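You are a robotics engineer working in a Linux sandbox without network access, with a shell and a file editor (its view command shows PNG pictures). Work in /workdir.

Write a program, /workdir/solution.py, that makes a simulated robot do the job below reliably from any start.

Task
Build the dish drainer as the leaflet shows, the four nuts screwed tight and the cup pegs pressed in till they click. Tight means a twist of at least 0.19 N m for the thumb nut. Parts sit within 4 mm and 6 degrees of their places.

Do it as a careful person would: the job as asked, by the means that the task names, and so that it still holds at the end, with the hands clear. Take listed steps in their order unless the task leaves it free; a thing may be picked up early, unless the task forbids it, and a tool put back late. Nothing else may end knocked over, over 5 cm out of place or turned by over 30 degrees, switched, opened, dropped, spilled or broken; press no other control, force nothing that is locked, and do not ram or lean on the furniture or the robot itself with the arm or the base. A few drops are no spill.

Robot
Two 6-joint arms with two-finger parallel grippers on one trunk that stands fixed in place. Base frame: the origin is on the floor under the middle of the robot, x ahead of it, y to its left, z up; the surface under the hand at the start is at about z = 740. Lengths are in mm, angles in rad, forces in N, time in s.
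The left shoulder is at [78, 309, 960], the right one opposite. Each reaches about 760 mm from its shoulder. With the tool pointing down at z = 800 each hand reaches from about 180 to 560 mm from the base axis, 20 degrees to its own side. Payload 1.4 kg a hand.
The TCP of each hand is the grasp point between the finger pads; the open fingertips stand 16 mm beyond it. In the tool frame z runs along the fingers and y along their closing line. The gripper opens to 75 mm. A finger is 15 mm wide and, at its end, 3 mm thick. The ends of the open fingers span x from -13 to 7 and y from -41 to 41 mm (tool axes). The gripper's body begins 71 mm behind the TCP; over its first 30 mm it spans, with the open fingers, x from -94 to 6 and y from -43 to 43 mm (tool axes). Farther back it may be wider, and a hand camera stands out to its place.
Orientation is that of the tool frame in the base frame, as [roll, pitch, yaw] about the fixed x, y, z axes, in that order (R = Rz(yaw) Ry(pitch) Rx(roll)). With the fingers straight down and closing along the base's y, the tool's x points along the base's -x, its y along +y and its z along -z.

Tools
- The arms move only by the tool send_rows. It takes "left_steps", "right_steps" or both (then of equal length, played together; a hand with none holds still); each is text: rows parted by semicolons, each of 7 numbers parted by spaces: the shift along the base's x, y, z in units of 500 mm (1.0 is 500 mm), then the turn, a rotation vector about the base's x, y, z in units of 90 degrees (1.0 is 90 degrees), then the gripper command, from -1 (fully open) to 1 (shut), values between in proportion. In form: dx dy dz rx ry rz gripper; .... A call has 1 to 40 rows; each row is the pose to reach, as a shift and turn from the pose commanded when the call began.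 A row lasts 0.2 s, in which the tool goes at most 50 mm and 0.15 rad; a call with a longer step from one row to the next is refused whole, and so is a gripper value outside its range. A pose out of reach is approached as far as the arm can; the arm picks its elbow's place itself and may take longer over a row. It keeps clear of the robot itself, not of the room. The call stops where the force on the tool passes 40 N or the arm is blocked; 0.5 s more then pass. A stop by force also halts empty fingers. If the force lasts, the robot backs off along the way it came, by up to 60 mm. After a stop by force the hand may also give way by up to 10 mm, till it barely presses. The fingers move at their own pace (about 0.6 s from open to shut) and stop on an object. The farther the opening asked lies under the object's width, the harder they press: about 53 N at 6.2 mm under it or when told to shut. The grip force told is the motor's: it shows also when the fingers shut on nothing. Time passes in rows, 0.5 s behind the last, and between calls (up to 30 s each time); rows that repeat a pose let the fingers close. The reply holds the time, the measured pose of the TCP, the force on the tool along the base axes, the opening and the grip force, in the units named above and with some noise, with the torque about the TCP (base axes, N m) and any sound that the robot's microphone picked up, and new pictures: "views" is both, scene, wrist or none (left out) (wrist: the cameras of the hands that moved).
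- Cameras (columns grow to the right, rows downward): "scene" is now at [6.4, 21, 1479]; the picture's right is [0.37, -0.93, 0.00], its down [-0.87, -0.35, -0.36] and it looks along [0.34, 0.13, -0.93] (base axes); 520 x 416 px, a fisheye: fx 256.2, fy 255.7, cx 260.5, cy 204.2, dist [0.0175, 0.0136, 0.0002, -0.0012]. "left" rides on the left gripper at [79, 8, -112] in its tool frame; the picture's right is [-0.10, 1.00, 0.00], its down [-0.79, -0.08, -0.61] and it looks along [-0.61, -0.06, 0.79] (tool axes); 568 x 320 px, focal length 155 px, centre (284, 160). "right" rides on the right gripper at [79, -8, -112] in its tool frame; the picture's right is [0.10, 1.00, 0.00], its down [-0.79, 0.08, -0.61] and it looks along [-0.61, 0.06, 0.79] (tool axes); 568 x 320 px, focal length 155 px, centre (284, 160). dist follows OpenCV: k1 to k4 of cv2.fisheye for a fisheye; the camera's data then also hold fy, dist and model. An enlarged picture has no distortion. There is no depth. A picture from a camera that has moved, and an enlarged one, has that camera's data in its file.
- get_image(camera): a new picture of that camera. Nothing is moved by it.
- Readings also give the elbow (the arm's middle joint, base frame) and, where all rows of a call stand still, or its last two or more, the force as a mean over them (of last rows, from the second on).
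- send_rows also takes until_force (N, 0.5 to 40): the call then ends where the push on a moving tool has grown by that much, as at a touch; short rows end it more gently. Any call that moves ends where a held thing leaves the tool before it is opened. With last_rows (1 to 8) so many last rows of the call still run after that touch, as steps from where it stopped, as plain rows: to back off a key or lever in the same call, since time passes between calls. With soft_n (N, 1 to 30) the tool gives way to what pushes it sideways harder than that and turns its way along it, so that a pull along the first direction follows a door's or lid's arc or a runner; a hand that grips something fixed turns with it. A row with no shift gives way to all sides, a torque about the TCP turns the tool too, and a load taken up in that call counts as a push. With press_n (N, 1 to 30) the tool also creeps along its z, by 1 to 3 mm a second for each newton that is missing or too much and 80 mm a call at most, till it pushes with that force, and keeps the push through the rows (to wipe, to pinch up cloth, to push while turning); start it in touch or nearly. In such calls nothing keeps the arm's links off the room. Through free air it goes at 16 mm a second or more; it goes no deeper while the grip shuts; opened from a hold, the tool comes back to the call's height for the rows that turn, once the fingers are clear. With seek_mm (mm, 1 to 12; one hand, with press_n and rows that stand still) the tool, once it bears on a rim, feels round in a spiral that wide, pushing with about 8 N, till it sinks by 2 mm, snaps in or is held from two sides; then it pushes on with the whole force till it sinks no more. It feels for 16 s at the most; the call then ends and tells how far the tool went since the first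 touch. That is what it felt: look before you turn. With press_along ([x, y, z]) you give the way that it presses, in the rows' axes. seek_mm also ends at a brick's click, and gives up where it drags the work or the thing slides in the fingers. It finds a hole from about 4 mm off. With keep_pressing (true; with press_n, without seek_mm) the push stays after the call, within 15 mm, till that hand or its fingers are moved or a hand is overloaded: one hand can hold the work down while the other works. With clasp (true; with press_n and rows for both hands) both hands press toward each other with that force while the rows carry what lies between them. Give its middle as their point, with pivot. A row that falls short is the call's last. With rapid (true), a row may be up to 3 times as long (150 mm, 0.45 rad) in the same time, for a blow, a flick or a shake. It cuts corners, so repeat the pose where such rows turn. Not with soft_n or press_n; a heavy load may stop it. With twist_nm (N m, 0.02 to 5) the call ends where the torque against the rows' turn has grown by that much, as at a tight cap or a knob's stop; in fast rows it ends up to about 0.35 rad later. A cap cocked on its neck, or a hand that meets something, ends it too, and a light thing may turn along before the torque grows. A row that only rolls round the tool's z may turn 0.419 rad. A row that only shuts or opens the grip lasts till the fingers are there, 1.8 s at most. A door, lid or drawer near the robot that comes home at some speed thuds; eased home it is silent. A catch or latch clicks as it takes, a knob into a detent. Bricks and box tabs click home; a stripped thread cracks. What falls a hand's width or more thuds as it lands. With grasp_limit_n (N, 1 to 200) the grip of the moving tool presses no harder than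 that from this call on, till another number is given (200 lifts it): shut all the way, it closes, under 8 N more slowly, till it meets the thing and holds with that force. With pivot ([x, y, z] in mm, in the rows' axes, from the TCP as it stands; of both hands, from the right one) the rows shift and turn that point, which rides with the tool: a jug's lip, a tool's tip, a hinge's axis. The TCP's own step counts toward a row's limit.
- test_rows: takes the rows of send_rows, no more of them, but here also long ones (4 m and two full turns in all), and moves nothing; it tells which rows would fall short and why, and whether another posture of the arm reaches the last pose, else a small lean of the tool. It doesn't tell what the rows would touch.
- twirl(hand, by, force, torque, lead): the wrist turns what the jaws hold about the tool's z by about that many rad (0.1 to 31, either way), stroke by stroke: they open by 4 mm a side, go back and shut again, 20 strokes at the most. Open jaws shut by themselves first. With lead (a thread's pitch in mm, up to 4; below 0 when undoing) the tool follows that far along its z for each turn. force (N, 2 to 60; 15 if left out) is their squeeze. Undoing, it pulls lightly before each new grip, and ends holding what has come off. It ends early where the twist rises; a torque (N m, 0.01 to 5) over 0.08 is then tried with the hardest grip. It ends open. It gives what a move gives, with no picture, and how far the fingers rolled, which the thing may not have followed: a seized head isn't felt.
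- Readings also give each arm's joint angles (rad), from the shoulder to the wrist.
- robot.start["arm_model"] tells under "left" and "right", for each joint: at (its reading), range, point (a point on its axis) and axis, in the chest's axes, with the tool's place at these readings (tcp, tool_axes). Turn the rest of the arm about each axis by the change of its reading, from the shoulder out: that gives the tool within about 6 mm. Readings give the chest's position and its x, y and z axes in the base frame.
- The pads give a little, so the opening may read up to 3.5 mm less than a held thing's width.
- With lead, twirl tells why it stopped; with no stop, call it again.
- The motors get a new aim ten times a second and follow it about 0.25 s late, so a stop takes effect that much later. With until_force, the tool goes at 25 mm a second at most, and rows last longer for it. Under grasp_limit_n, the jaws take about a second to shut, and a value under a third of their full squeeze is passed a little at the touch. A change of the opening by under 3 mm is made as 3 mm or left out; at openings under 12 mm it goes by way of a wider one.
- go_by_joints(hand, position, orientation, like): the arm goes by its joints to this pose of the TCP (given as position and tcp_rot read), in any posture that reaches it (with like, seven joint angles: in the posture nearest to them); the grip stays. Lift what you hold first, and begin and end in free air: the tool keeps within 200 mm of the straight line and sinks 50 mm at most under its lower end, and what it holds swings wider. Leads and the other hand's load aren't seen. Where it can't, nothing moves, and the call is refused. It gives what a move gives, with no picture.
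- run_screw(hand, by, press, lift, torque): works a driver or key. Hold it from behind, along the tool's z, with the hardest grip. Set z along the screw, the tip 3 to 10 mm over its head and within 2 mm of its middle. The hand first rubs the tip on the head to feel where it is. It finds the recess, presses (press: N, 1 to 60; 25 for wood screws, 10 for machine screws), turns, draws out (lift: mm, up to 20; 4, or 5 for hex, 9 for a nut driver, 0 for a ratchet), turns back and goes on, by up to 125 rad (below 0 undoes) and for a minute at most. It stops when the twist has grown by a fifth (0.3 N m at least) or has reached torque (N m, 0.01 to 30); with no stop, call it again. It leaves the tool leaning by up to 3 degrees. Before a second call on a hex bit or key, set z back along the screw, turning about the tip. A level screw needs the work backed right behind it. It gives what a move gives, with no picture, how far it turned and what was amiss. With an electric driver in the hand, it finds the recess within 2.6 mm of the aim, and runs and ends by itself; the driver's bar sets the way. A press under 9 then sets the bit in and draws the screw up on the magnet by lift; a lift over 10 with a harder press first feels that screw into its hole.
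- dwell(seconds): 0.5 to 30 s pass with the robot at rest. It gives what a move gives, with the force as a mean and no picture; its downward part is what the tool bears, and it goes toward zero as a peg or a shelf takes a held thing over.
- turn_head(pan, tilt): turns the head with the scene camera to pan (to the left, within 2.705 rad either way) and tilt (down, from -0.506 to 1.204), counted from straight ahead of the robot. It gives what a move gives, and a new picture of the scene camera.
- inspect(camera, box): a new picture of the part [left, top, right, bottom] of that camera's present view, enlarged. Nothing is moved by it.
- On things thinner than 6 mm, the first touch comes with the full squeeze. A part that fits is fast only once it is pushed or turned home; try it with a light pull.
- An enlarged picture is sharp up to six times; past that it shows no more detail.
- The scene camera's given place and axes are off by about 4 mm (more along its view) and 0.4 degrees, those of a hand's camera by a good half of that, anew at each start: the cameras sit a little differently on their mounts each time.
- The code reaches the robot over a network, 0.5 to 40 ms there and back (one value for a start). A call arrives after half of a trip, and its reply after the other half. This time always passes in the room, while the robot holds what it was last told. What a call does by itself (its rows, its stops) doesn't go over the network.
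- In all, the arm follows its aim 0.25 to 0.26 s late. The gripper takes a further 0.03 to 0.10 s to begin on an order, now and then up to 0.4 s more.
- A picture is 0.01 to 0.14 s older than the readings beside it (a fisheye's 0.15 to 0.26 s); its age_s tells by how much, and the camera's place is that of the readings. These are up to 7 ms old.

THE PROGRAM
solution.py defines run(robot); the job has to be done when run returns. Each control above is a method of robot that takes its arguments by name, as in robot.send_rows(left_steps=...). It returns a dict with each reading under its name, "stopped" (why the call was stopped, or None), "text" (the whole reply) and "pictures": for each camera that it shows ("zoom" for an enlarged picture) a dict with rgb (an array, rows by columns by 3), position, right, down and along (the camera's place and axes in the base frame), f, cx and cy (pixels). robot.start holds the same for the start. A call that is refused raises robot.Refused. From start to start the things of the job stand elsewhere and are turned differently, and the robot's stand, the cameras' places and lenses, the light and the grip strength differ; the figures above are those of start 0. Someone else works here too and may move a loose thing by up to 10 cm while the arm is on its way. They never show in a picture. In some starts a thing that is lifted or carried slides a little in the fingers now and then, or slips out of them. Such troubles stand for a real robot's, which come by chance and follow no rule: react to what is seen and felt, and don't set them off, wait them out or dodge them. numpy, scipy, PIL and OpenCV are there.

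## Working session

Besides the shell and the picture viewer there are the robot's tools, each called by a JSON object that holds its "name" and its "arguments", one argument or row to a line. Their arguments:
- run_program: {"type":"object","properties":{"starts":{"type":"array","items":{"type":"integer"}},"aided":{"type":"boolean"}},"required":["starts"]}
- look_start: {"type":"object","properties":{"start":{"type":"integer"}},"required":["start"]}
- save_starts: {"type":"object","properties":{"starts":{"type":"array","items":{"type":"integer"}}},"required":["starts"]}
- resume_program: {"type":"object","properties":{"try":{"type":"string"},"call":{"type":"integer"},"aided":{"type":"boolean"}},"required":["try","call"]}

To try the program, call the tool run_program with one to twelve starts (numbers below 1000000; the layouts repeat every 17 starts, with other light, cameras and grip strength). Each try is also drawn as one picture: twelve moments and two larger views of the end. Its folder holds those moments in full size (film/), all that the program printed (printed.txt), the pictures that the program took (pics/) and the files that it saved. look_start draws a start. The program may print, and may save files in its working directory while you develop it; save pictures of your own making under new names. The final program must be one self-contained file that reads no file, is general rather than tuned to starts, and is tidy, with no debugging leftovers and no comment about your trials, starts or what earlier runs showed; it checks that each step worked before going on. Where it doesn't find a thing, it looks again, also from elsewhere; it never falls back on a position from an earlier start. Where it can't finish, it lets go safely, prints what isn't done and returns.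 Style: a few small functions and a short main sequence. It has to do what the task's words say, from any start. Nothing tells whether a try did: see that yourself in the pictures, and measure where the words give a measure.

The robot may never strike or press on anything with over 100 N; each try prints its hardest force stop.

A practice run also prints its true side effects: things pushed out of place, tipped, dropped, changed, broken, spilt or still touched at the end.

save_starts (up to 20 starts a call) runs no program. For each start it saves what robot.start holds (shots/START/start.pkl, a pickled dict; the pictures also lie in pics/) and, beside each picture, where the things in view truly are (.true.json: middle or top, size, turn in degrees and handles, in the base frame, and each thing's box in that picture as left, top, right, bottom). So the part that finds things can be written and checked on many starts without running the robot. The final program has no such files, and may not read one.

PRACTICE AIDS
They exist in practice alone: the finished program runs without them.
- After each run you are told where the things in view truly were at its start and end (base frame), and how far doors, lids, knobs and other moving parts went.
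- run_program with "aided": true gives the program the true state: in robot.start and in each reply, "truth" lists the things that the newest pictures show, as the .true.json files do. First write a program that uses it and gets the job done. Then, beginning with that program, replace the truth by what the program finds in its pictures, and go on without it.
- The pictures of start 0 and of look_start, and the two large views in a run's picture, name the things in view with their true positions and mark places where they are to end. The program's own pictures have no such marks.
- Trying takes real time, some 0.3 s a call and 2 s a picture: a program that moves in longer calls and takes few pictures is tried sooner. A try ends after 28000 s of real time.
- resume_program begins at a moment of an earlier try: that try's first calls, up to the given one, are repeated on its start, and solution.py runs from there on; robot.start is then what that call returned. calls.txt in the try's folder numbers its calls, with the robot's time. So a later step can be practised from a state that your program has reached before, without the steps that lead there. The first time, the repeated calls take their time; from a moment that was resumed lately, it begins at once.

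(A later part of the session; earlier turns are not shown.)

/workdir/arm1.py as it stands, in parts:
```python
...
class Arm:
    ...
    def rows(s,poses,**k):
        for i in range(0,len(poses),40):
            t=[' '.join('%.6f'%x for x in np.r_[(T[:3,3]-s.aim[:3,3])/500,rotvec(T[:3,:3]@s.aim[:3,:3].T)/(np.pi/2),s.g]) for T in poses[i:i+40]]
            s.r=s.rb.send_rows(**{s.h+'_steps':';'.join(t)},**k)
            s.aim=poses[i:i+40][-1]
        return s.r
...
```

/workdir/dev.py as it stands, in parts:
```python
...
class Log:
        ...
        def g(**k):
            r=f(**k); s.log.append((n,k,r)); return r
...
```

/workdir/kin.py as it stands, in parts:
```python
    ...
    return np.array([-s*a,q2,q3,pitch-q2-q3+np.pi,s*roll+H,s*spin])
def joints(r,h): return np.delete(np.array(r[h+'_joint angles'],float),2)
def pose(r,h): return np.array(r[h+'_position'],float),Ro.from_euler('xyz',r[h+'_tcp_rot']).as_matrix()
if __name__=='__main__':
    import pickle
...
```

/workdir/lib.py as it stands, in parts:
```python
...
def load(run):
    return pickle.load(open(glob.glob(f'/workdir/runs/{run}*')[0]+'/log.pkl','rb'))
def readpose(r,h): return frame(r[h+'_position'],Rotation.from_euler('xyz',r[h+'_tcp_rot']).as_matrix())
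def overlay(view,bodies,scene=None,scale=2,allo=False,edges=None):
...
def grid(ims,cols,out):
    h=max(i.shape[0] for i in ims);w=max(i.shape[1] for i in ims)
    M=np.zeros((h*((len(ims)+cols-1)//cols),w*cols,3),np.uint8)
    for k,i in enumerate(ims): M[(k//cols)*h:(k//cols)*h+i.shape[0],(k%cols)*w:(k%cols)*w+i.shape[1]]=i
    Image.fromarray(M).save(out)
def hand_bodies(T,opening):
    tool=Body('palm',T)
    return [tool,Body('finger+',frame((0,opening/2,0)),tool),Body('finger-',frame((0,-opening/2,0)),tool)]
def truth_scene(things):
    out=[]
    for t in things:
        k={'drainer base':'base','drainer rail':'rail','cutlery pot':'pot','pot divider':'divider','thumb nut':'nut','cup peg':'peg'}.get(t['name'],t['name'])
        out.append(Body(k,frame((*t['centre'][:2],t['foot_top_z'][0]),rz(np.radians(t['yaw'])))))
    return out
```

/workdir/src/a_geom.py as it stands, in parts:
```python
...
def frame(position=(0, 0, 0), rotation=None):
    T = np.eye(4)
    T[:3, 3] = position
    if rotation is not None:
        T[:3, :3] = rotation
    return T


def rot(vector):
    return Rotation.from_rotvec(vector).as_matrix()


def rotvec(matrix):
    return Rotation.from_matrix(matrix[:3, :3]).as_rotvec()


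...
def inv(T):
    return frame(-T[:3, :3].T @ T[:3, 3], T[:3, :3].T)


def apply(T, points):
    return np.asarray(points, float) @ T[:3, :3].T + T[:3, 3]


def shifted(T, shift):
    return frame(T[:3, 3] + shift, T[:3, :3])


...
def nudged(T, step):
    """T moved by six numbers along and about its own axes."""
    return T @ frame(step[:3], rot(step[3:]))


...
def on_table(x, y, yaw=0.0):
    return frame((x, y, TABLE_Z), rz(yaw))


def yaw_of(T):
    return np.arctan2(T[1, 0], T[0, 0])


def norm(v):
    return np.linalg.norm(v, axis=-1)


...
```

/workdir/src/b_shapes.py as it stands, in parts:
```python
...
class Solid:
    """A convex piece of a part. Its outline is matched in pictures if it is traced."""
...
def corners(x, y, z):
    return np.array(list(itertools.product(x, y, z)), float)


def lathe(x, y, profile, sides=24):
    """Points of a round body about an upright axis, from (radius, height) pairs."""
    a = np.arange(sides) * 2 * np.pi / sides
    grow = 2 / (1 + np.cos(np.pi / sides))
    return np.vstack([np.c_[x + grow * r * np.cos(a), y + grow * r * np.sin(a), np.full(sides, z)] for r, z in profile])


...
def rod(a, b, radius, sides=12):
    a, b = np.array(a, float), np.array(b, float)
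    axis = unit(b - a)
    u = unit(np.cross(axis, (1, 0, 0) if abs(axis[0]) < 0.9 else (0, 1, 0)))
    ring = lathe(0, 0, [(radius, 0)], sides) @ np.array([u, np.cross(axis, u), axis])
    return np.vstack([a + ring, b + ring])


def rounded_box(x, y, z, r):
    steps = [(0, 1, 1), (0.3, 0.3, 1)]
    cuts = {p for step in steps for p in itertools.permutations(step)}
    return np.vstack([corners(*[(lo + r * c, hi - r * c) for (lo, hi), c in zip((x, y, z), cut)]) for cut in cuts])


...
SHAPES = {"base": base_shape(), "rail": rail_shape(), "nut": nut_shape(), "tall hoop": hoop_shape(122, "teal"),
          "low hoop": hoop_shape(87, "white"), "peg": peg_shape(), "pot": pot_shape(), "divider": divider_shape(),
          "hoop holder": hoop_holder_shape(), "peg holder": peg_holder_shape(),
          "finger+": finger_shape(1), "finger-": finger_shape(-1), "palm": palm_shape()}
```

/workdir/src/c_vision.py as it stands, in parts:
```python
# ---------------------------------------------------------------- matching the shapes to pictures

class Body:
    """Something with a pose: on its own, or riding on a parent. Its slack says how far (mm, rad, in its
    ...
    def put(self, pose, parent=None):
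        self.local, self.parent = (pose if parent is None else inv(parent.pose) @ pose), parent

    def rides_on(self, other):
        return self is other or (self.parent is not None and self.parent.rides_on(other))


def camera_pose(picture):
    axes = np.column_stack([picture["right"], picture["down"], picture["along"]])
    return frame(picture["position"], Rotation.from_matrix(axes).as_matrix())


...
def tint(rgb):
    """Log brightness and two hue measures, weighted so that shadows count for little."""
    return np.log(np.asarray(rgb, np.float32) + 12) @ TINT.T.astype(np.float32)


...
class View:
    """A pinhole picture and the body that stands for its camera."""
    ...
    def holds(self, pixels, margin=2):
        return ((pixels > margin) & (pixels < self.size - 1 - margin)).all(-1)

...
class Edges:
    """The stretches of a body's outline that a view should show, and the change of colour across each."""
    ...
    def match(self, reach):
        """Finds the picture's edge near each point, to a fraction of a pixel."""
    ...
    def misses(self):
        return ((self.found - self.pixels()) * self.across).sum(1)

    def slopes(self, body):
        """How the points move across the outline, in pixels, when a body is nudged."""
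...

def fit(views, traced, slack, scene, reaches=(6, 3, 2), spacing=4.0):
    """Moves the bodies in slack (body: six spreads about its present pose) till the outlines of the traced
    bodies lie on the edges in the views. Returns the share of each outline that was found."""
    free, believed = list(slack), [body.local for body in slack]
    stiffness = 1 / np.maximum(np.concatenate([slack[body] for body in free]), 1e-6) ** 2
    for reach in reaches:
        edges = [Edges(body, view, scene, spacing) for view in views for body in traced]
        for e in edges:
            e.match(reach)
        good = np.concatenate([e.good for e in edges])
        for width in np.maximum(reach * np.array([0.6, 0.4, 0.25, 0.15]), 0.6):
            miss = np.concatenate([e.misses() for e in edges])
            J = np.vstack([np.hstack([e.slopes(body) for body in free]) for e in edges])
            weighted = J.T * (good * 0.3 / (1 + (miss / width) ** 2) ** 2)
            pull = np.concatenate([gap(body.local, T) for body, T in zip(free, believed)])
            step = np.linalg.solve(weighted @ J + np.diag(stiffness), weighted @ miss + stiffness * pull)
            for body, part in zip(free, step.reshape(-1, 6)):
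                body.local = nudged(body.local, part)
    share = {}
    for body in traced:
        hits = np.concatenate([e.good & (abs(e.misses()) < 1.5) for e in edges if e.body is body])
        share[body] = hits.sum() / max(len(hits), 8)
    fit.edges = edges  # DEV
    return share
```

```bash
cd /workdir; ls runs; du -sh runs; df -h .
```

```text
002_start1
003_start0
004_start0
005_start0
006_start0
007_start0
007_start13
007_start9
442M	runs
Filesystem      Size  Used Avail Use% Mounted on
/dev/vda        252G  1.9G   80G   3% /
```

```bash
cd /workdir; python3 - <<'EOF'
s=open('src/c_vision.py').read()
s=s.replace('''def fit(views''','''def best_nudge(view, traced, body, steps, scene, blur=1.5, spacing=4.0):
    """Moves a body by that one of the steps which lays the outlines best on the view's edges. Returns its score."""
    edges = [Edges(b, view, scene, spacing) for b in traced]
    count = sum(len(e.points) for e in edges)
    if count < 6:
        return 0.0
    tints = cv2.GaussianBlur(tint(view.rgb), (0, 0), blur)
    slope = np.concatenate(np.gradient(tints, axis=(1, 0)), axis=2) * 2.5 * blur
    steps = np.asarray(steps, float)
    moves = np.tile(np.eye(4), (len(steps), 1, 1))
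    moves[:, :3, :3], moves[:, :3, 3] = rot(steps[:, 3:]), steps[:, :3]
    moves = body.pose @ moves @ inv(body.pose)
    to_camera = inv(view.camera.pose) @ (np.linalg.inv(moves) if view.camera.rides_on(body) else moves)
    score = np.zeros(len(steps))
    for e in edges:
        points = apply(e.body.pose, e.points)
        p = points @ to_camera[:, :3, :3].transpose(0, 2, 1) + to_camera[:, None, :3, 3]
        pixels = view.centre + view.f * p[..., :2] / np.maximum(p[..., 2:], 1)
        u, v = np.moveaxis(np.clip(pixels.round(), 0, view.size - 1).astype(int), -1, 0)
        want = (e.across[:, :, None] * e.change[:, None] / norm(e.change)[:, None, None] ** 2).reshape(-1, 6)
        score += (np.clip(np.einsum("snk,nk->sn", slope[v, u], want), -0.2, 0.6) * view.holds(pixels)).sum(1)
    body.local = nudged(body.local, steps[score.argmax()])
    return score.max() / count / 0.6


def lattice(*spans):
    """Steps on a grid: for each of the six numbers (reach, count), or 0."""
    return np.array(list(itertools.product(*[np.linspace(-s[0], s[0], s[1]) if s else [0.0] for s in spans])))


def fit(views''')
open('src/c_vision.py','w').write(s)
EOF
cat > t2.py <<'EOF'
from lib import *
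import time,sys
def shots(run):
    L=load(run); out=[]
    for n,k,r in L[1:]:
        ps=r.get('pictures') or {}
        if n=='send_rows' and ps:
            h=list(ps)[0]; out.append(dict(h=h,r=r,pics=[ps[h]]))
        elif n=='inspect': out[-1]['pics'].append(ps['zoom'])
    return L,out
def setup(s):
    T=readpose(s['r'],s['h']); C=camera_pose(s['pics'][0])
    wrist=Body('w',T@frame((-44,0,-166)))
    hb=hand_bodies(T,0); hb[0].put(T,wrist)
    cam=Body('cam',inv(T)@C,hb[0])
    return wrist,hb,cam,[View(p,cam) for p in s['pics']]
if __name__=='__main__':
  for run in ['007_start0','007_start13','007_start9']:
    L,SH=shots(run); S=truth_scene(L[0][2]['truth']); base=S[0]; res=[];ims=[]
    for s in SH:
        wrist,hb,cam,V=setup(s); W0=wrist.local; T0=hb[0].pose
        t=time.time()
        sc=best_nudge(V[0],[base],wrist,lattice(0,0,0,(.1,15),(.1,15),(.08,5)),S+hb,blur=2,spacing=6)
        sh=fit(V[:1],[base],{wrist:[6,6,6,.05,.05,.05]},S+hb,(6,4,3,2))[base]
        if len(V)>1: sh2=fit(V[1:],[base],{wrist:[6,6,6,.05,.05,.05]},S+hb,(4,3,2))[base]
        else: sh2=0
        T=hb[0].pose
        res.append((wrist.local,sh))
        if run=='007_start0':
            print(s['h'],np.delete(s['r'][s['h']+'_joint angles'],2),'%.2f %.2f %.2f'%(sc,sh,sh2),T[:3,3]-T0[:3,3],np.degrees(rotvec(T[:3,:3]@T0[:3,:3].T)),'%.1fs'%(time.time()-t))
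            ims.append(overlay(V[0],[base]+hb[1:],S+hb,scale=1))
    pickle.dump(res,open(f'v/{run}.pkl','wb'))
    if ims: grid(ims[:12],3,'v/a.png')
EOF
python3 t2.py
```

```text
left [ 0.85  0.69  1.29  1.    1.36 -1.3 ] 0.94 0.98 0.00 [ 1.1  -3.6  -3.11] [ 0.28 -0.87 -0.95] 0.0s
left [0.57 0.62 1.36 1.18 1.41 2.  ] 0.91 0.99 1.00 [-2.31 -2.19 -8.  ] [ 1.31 -2.02 -1.07] 0.1s
left [0.64 0.81 1.15 1.15 1.75 1.97] 0.90 0.87 0.00 [ 0.3  -3.15 -0.84] [ 0.16 -0.5  -1.49] 0.0s
left [ 0.65  0.56  1.37  0.96  1.52 -0.05] 0.84 0.95 0.94 [ 1.76 -2.25 -4.78] [ 0.95 -1.73 -0.56] 0.1s
left [0.81 0.74 1.43 0.54 1.88 0.69] 0.75 0.99 0.00 [-0.49 -2.47 -4.47] [ 0.87 -1.93 -0.52] 0.0s
left [0.91 0.88 0.94 0.98 1.73 0.33] 0.85 1.00 0.97 [ 0.08 -2.98 -7.42] [ 0.59 -2.14 -0.59] 0.1s
left [0.71 0.72 1.39 0.9  1.54 1.8 ] 0.90 0.98 0.00 [-1.99 -0.8  -6.97] [ 0.92 -2.09 -0.88] 0.0s
left [ 0.81  0.93  1.06  1.01  1.81 -1.6 ] 0.80 0.86 0.89 [-2.02 -4.75 -5.52] [ 0.76 -1.6  -0.63] 0.1s
left [0.42 0.76 1.3  0.95 1.34 1.72] 0.77 0.94 0.00 [-0.5  -1.79 -3.76] [ 0.9  -0.69 -1.2 ] 0.0s
left [0.76 0.77 1.2  1.01 1.66 1.36] 0.84 0.97 0.98 [-1.69 -2.63 -7.69] [ 0.96 -2.23 -0.84] 0.1s
left [0.68 0.89 1.   1.16 1.45 1.27] 0.84 0.99 0.00 [ 0.13  0.27 -7.46] [ 0.58 -1.68 -0.78] 0.0s
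left [ 0.69  0.91  1.04  0.68  1.53 -0.32] 0.94 0.90 0.94 [-2.69 -1.24 -3.65] [ 1.03 -1.67 -0.15] 0.1s
left [0.7  0.65 1.3  0.87 1.88 0.93] 0.85 1.00 0.00 [ 0.98 -1.52 -3.75] [ 1.07 -1.76 -0.46] 0.0s
left [0.81 0.83 1.17 0.95 1.69 1.08] 0.75 0.99 0.91 [-0.93 -2.79 -8.46] [ 0.89 -2.44 -0.85] 0.1s
left [0.59 0.59 1.59 0.9  1.55 1.88] 0.89 0.98 0.00 [-0.8  -0.93 -3.98] [ 1.15 -1.4  -1.2 ] 0.0s
left [ 0.58  0.88  1.14  1.01  1.28 -1.09] 0.61 0.77 0.70 [ 0.41  1.39 -7.06] [ 0.97 -1.46 -1.01] 0.1s
left [0.71 0.76 1.22 0.94 1.83 1.2 ] 0.77 0.98 0.00 [ 0.21 -1.26 -4.92] [ 0.92 -1.71 -0.58] 0.0s
left [0.62 0.69 1.37 1.   1.55 1.29] 0.85 1.00 0.98 [-1.   -2.07 -8.  ] [ 1.27 -2.33 -0.87] 0.1s
left [0.68 0.56 1.57 0.57 1.81 0.63] 0.78 0.98 0.00 [ 0.55 -1.74 -3.61] [ 1.02 -1.84 -0.4 ] 0.0s
left [ 0.59  0.78  0.96  1.13  1.26 -1.03] 0.94 0.96 0.92 [ 0.74 -4.61 -6.57] [ 0.85 -1.37 -0.74] 0.1s
left [ 0.91  0.83  1.31  0.93  1.84 -1.43] 0.83 0.91 0.00 [-0.45 -5.56 -3.6 ] [ 0.38 -0.76 -0.86] 0.0s
left [ 0.76  0.87  1.1   0.96  1.17 -1.3 ] 0.85 0.93 0.93 [-1.02 -5.82 -7.25] [ 0.91 -1.8  -0.7 ] 0.1s
left [0.72 0.84 0.89 1.14 1.7  0.17] 0.90 0.99 0.00 [-0.14 -3.89 -4.63] [ 0.72 -1.49 -0.82] 0.0s
left [ 0.78  0.49  1.5   0.7   1.36 -0.67] 0.96 0.96 0.96 [ 1.07 -3.61 -5.14] [ 0.7  -1.87 -0.14] 0.1s
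left [0.67 0.83 1.15 0.97 2.04 1.41] 0.84 0.99 0.00 [-1.12 -2.57 -3.56] [ 0.97 -1.51 -0.95] 0.0s
left [ 0.56  0.62  1.61  0.57  1.15 -1.05] 0.76 0.73 0.71 [ 0.98  3.91 -5.49] [ 0.37 -1.34 -1.15] 0.1s
right [ 0.74  0.61  1.52  0.69  1.19 -1.11] 0.86 0.87 0.00 [-2.56  8.52  2.11] [ 2.18 -0.63  0.1 ] 0.0s
right [ 0.66  0.6   1.26  1.34  1.48 -0.8 ] 0.86 0.93 0.94 [-2.07 10.74 -5.46] [ 1.85 -2.44 -0.72] 0.1s
right [ 0.51  0.67  1.43  1.12  1.2  -1.79] 0.93 0.87 0.00 [ 1.11  5.48 -0.19] [ 0.92 -0.67 -0.97] 0.0s
right [ 0.47  0.46  1.47  1.11  1.43 -1.77] 0.86 0.85 0.77 [-2.78  8.04  1.49] [ 0.98 -2.16 -0.81] 0.1s
right [ 0.64  0.47  1.52  0.97  1.3  -0.65] 0.98 0.97 0.00 [0.55 5.03 2.13] [ 1.8  -1.72 -0.72] 0.0s
right [0.38 0.31 1.86 0.89 1.51 1.61] 0.84 1.00 0.99 [ 0.81  1.95 -1.59] [ 0.82 -3.06 -0.98] 0.1s
right [ 0.63  0.9   0.98  0.82  1.5  -0.38] 0.88 0.86 0.00 [1.46 4.73 2.5 ] [ 1.96 -1.28 -0.32] 0.0s
right [0.3  0.68 1.42 1.15 1.53 1.71] 0.93 0.95 0.88 [ 4.56 -0.44 -2.85] [ 0.58 -1.86 -0.84] 0.1s
right [ 0.58  0.79  1.16  1.11  1.14 -1.53] 0.89 0.87 0.00 [ 0.8   6.41 -1.09] [ 1.24 -0.65 -1.31] 0.0s
right [0.74 0.55 1.61 0.83 1.76 1.55] 0.94 0.99 0.96 [-0.48  5.26 -1.55] [ 2.12 -2.65 -0.88] 0.1s
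right [ 0.7   0.88  1.02  1.12  1.58 -1.1 ] 0.92 0.87 0.00 [ 0.35  8.4  -0.78] [ 2.19 -0.61 -1.41] 0.0s
right [ 0.89  0.61  1.57  0.94  1.71 -1.39] 0.75 0.96 0.96 [-7.55 11.3  -4.66] [ 1.87 -2.34 -0.75] 0.1s
right [ 0.39  0.81  1.16  1.09  1.36 -1.23] 0.65 0.77 0.00 [ 3.23 13.05 -2.42] [ 1.04 -1.05 -1.19] 0.0s
right [ 0.49  0.6   1.44  1.2   1.39 -1.96] 0.83 0.79 0.79 [ 2.08  3.69 -0.46] [ 1.02 -0.81 -1.16] 0.1s
right [ 0.58  0.5   1.48  0.84  1.31 -0.81] 0.95 0.97 0.00 [1.38 4.7  4.07] [ 1.62 -1.57 -0.85] 0.0s
right [0.26 0.51 1.56 0.94 1.44 1.51] 0.95 0.99 0.95 [ 1.1   0.84 -2.5 ] [ 0.52 -3.1  -0.85] 0.1s
right [0.6  0.83 1.2  1.01 2.   1.24] 0.92 0.97 0.00 [ 0.72  5.41 -2.04] [ 1.8  -3.03 -0.81] 0.0s
right [0.68 0.62 1.5  0.72 1.77 0.38] 0.85 1.00 0.95 [ 0.26  7.62 -1.86] [ 2.08 -2.95 -0.91] 0.1s
right [0.45 0.68 1.41 0.98 1.38 1.84] 0.93 0.95 0.00 [1.9  1.49 0.97] [ 0.67 -1.74 -0.73] 0.0s
right [ 0.66  0.89  0.89  1.33  1.67 -1.55] 0.82 0.84 0.76 [-0.08  8.79 -4.72] [ 1.65 -0.79  0.14] 0.1s
right [ 0.41  0.19  2.01  0.41  1.42 -0.2 ] 0.79 0.89 0.00 [0.74 4.6  4.67] [ 1.53 -2.55 -0.59] 0.0s
right [0.46 0.66 1.35 1.26 1.51 0.83] 0.91 1.00 0.98 [ 2.07  5.01 -8.09] [ 0.79 -3.63 -1.11] 0.1s
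right [ 0.68  0.52  1.48  1.15  1.68 -1.62] 0.81 0.81 0.00 [-0.19  7.08 -0.96] [ 2.39 -1.11 -1.26] 0.0s
right [ 0.53  0.42  1.61  1.03  1.35 -1.09] 0.77 0.96 0.96 [-1.77  8.61 -1.99] [ 1.51 -2.56 -0.76] 0.1s
right [ 0.87  0.78  1.24  1.06  1.61 -1.53] 0.85 0.87 0.00 [-4.03  9.59 -0.99] [ 2.67 -0.15 -0.48] 0.0s
right [0.69 0.66 1.45 1.03 2.04 1.84] 0.83 0.99 0.94 [-1.7   4.99 -2.21] [ 1.99 -3.13 -0.59] 0.1s
```

View /workdir/v/a.png

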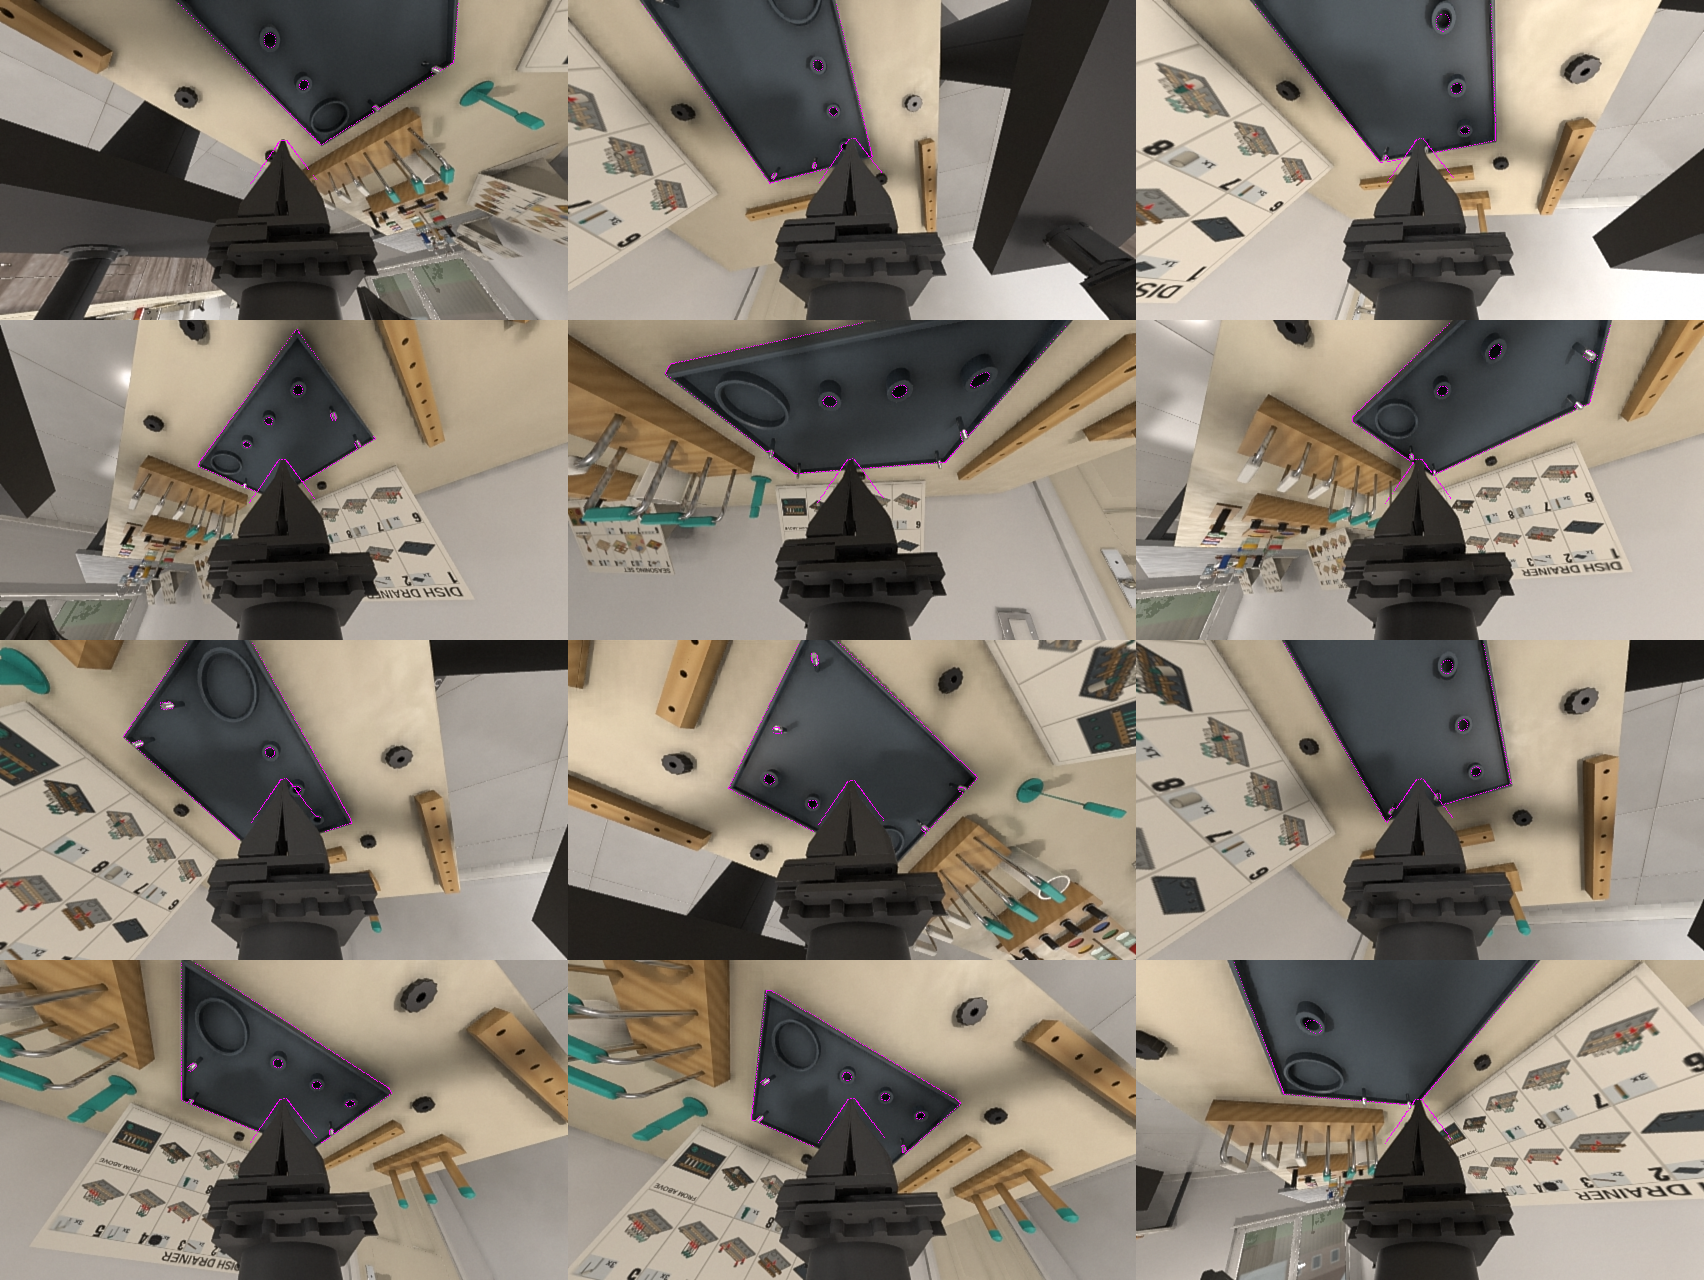

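```bash
cd /workdir; cat > ba.py <<'EOF'
from t2 import *
P=dict(L=150,W=110,rim=12,stud_x=124,y0=76,y1=-4,sr=3,s0=28,s1=41,sc=1,k0=-110,k1=-45,k2=20,ky=-67,kz=19,kr=6.3,
  rl=140,rw=12,rh=20,hr=3.4,er=3.4,hx=34,ex=124,nr=12.5,nh=14,
  bw=6,bl=29,bt=122,bt2=87,bh=12,span=40,wr=2.5,
  pr=8,cr=8.5,c0=86,c1=97,c2=4,c3=100,potr=28,poth=80,dr=23.5,dh=3,dl=20,dw=1.5,d1=76,kl=11,kw=6,kt=100,
  HL=130,HW=55,HH=25,PL=80,PW=25,PH=20)
if os.path.exists('v/P.pkl'): P.update(pickle.load(open('v/P.pkl','rb')))
def disc(x,y,z,r): return lathe(x,y,[(r,z-.02),(r,z+.02)],16)
def shapes(P):
    p=type('o',(),P); S={}
    b=[(corners((-p.L+1,p.L-1),(-p.W+1,p.W-1),(0,6)),'tray',False)]
    for s in (-1,1):
        b+=[(corners((-p.L,p.L),(s*106,s*p.W),(0,p.rim)),'tray',True),(corners((s*146,s*p.L),(-p.W,p.W),(0,p.rim)),'tray',True)]
        for y in (p.y0,p.y1):
            b+=[(lathe(s*p.stud_x,y,[(3,6),(3,p.s0)],12),'tray',False),(lathe(s*p.stud_x,y,[(p.sr,p.s0),(p.sr,p.s1-p.sc),(p.sr-p.sc,p.s1)],16),'steel',True)]
    for x in (p.k0,p.k1,p.k2): b+=[(lathe(x,p.ky,[(11,6),(11,p.kz)]),'tray',False),(disc(x,p.ky,p.kz,p.kr),'pit',True)]
    S['base']=b
    S['rail']=[(corners((-p.rl,p.rl),(-p.rw,p.rw),(0,p.rh)),'wood',True)]+[(disc(p.hx*(i-2.5),0,p.rh,p.hr),'hole',True) for i in range(6)]+[(disc(s*p.ex,0,p.rh,p.er),'hole',True) for s in(-1,1)]
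    S['nut']=[(lathe(0,0,[(p.nr,0),(p.nr,p.nh)]),'black',True)]
    for k,h,c in (('tall hoop',p.bt,'teal'),('low hoop',p.bt2,'white')):
        S[k]=[(rounded_box((-p.bw,p.bw),(-p.bl,p.bl),(h-p.bh,h),2),c,True)]+[(rod((0,s*p.span,0),(0,s*p.span,h-18),p.wr),'steel',True) for s in(-1,1)]
    S['peg']=[(lathe(0,0,[(p.pr,14),(p.pr,p.c0)]),'wood',True),(lathe(0,0,[(p.cr,p.c0),(p.cr,p.c1),(p.c2,p.c3)]),'teal',True)]
    S['pot']=[(lathe(0,0,[(p.potr,0),(p.potr,p.poth)],36),'white',True)]
    S['divider']=[(lathe(0,0,[(p.dr,0),(p.dr,p.dh)],32),'teal',True),(corners((-p.dl,p.dl),(-p.dw,p.dw),(2,p.d1)),'teal',True),(rounded_box((-p.kl,p.kl),(-p.kw,p.kw),(p.d1,p.kt),2),'teal',True)]
    S['hoop holder']=[(corners((-p.HL,p.HL),(-p.HW,p.HW),(0,p.HH)),'wood',True)]
    S['peg holder']=[(corners((-p.PL,p.PL),(-p.PW,p.PW),(0,p.PH)),'wood',True)]
    return S
def install(P,bodies):
    for k,v in shapes(P).items(): SHAPES[k]=[Solid(*a) for a in v]
    for b in bodies: b.solids=SHAPES.get(b.kind,[])
def dims_slopes(e,raw,draw,names):
    k=e.body.kind; n=len(e.points)
    A=[];B=[];ia=[];ib=[];off=0;allp=np.vstack([r[0] for r in raw[k]])
    key=(k,)
    if key not in cache:
        for s,r in zip(SHAPES[k],raw[k]):
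            if s.traced:
                for t,l in ((0,ia),(1,ib)): l+=list(off+norm(s.ends[:,t,None]-r[0][None]).argmin(1))
            off+=len(r[0])
        cache[key]=np.array(ia),np.array(ib)
    ia,ib=cache[key]; a=allp[ia]; d=allp[ib]-a
    t=np.clip(((e.points[:,None]-a)*d).sum(-1)/(d*d).sum(-1),0,1)
    j=norm(e.points[:,None]-a-t[...,None]*d).argmin(1); t=t[np.arange(n),j]
    D=draw[k]  # params x pts x 3
    disp=D[:,ia[j]]*(1-t)[:,None]+D[:,ib[j]]*t[:,None]
    return np.einsum('pnc,nc->np',disp,e.slopes(e.body)[:,:3])
runs=[]
for run in ['007_start0','007_start13','007_start9']:
    L,SH=shots(run); S=truth_scene(L[0][2]['truth'])
    hs=[b for b in S if 'hoop' in b.kind]; pg=[b for b in S if b.kind=='peg'][0]
    c=np.mean([b.place for b in hs],0); S.append(Body('hoop holder',on_table(c[0],c[1],yaw_of(hs[0].pose))))
    a=yaw_of(pg.pose)+np.pi/2; u=np.array([np.cos(a),np.sin(a),0])
    S+=[Body('peg',shifted(pg.pose,55*i*u)) for i in (1,2)]+[Body('peg holder',on_table(*(pg.place+55*u)[:2],a))]
    res=pickle.load(open(f'v/{run}.pkl','rb')); cams=[]
    for s,(w,sh) in zip(SH,res):
        if len(s['pics'])>1:
            wrist,hb,cam,V=setup(s); wrist.local=w; cams.append((wrist,hb,V,s))
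    runs.append((S,cams)); del L,SH
if os.path.exists('v/state.pkl'):
    for (S,cams),(a,b) in zip(runs,pickle.load(open('v/state.pkl','rb'))):
        for o,T in zip(S,a): o.local=T
        for o,T in zip(cams,b): o[0].local=T
names=list(P)
if __name__=='__main__':
  for it,reach in enumerate(eval(sys.argv[1])):
    install(P,[b for S,_ in runs for b in S]); raw=shapes(P); cache={}
    draw={k:[] for k in raw}
    for n in names:
        r2=shapes({**P,n:P[n]+0.01})
        for k in raw: draw[k].append((np.vstack([r[0] for r in r2[k]])-np.vstack([r[0] for r in raw[k]]))/0.01)
    draw={k:np.array(v) for k,v in draw.items()}
    free=[];prior=[]
    for S,cams in runs:
        for b in S:
            free.append(b); prior+= [0,0,0,0,0,0] if b.kind=='base' else [3,3,0,.02,.02,.03] if b.kind.endswith('hoop') or b.kind=='peg' else [3,3,0,0,0,.03]
        for c in cams: free.append(c[0]); prior+=[5,5,5,.03,.03,.03]
    idx={b:len(names)+18+6*i for i,b in enumerate(free)}; N=len(names)+18+6*len(free)
    pr=np.r_[[0 if n in('L','W','s1','rh','nh','poth','kt','c3','bt','bt2')and n in('L',) else 2 for n in names],[.01,1,1]*6,prior]
    H=np.diag(1/np.maximum(pr,1e-6)**2); g=np.zeros(N); stats={}
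    for ri,(S,cams) in enumerate(runs):
        for wrist,hb,V,s in cams:
            for v in V[1:]:
                for b in S:
                    e=Edges(b,v,S+hb,3)
                    if len(e.points)<3: continue
                    e.match(reach); m=e.misses(); w=e.good/(1+(m/max(.8,reach*.3))**2)**2*(0.2 if 'holder' in b.kind else 1)
                    px=e.pixels(); li=len(names)+3*(2*ri+(s['h']=='right'))
                    J=np.c_[dims_slopes(e,raw,draw,names),((px-v.centre)*e.across).sum(1),2*e.across,e.slopes(b),e.slopes(wrist)]
                    cols=np.r_[0:len(names),li:li+3,idx[b]:idx[b]+6,idx[wrist]:idx[wrist]+6]
                    if not (len(sys.argv)>2): J[:,len(names):len(names)+3]=0
                    H[np.ix_(cols,cols)]+=(J.T*w)@J; g[cols]+=(J.T*w)@m
                    stats.setdefault(b.kind,[]).append(np.where(e.good,m,99))
    x=np.linalg.solve(H,g)
    print(it,{k:'%.2f/%.2f'%((abs(np.concatenate(v))<1.5).mean(),np.median(abs(np.concatenate(v)))) for k,v in stats.items()})
    if len(sys.argv)>2: print('lens',x[len(names):len(names)+18].reshape(-1,3)*[100,1,1]); sys.exit()
    for n,d in zip(names,x): P[n]+=d
    for b in free: b.local=nudged(b.local,x[idx[b]:idx[b]+6])
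  print({k:round(float(v),2) for k,v in P.items()})
  pickle.dump(P,open('v/P.pkl','wb'))
  pickle.dump([([o.local for o in S],[c[0].local for c in cams]) for S,cams in runs],open('v/state.pkl','wb'))
EOF
time python3 ba.py "[8,8,6,6,4,4,3,3,2,2]" | tail -3; python3 ba.py "[2]" lens
```

```text
8 {'base': '0.87/0.30', 'nut': '0.78/0.47', 'rail': '0.78/0.29', 'low hoop': '0.52/1.34', 'hoop holder': '0.89/0.28', 'peg holder': '0.87/0.27', 'tall hoop': '0.64/0.61', 'divider': '0.92/0.19', 'peg': '0.79/0.17'}
9 {'base': '0.87/0.29', 'nut': '0.78/0.46', 'rail': '0.78/0.28', 'low hoop': '0.52/1.34', 'hoop holder': '0.90/0.28', 'peg holder': '0.87/0.27', 'tall hoop': '0.65/0.60', 'divider': '0.93/0.19', 'peg': '0.79/0.17'}
{'L': 150.0, 'W': 109.67, 'rim': 15.89, 'stud_x': 125.18, 'y0': 77.68, 'y1': -2.44, 'sr': 3.07, 's0': 28.42, 's1': 41.99, 'sc': 3.44, 'k0': -109.99, 'k1': -44.92, 'k2': 20.12, 'ky': -66.65, 'kz': 22.92, 'kr': 6.23, 'rl': 139.94, 'rw': 12.18, 'rh': 19.74, 'hr': 3.18, 'er': 2.99, 'hx': 34.03, 'ex': 125.07, 'nr': 12.85, 'nh': 11.88, 'bw': 5.84, 'bl': 27.56, 'bt': 120.68, 'bt2': 85.67, 'bh': 13.23, 'span': 41.06, 'wr': 2.08, 'pr': 7.88, 'cr': 8.27, 'c0': 84.63, 'c1': 95.34, 'c2': 4.61, 'c3': 99.23, 'potr': 28.0, 'poth': 80.0, 'dr': 23.34, 'dh': 3.69, 'dl': 20.56, 'dw': 1.26, 'd1': 73.29, 'kl': 10.57, 'kw': 5.67, 'kt': 98.77, 'HL': 125.18, 'HW': 55.3, 'HH': 33.87, 'PL': 79.82, 'PW': 29.92, 'PH': 20.57}
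0 {'base': '0.87/0.29', 'nut': '0.78/0.45', 'rail': '0.78/0.28', 'low hoop': '0.53/1.29', 'hoop holder': '0.91/0.28', 'peg holder': '0.87/0.27', 'tall hoop': '0.65/0.59', 'divider': '0.94/0.18', 'peg': '0.79/0.17'}
lens [[-0.14 -0.04 -0.31]
 [-0.02  0.06 -0.25]
 [-0.06  0.13 -0.06]
 [ 0.02  0.13 -0.25]
 [-0.05  0.15 -0.2 ]
 [-0.04  0.15 -0.17]]
real	1m35.880s
user	1m51.609s
sys	0m0.980s
```

```bash
cd /workdir; cat > t3.py <<'EOF'
from ba import *
install(P,[b for S,_ in runs for b in S])
ims=[]
for ri,ci,vi in [(0,1,1),(0,2,1),(0,2,3),(0,14,1),(1,15,3),(1,20,4)]:
    S,cams=runs[ri]; wrist,hb,V,s=cams[ci]
    ims.append(overlay(V[vi],S,S+hb,scale=2,allo=True)[:,:1000] if vi%2 else overlay(V[vi],S,S+hb,scale=2,allo=True)[:,136:])
grid(ims,2,'v/a.png')
EOF
python3 t3.py
```

```text
(no output)
```

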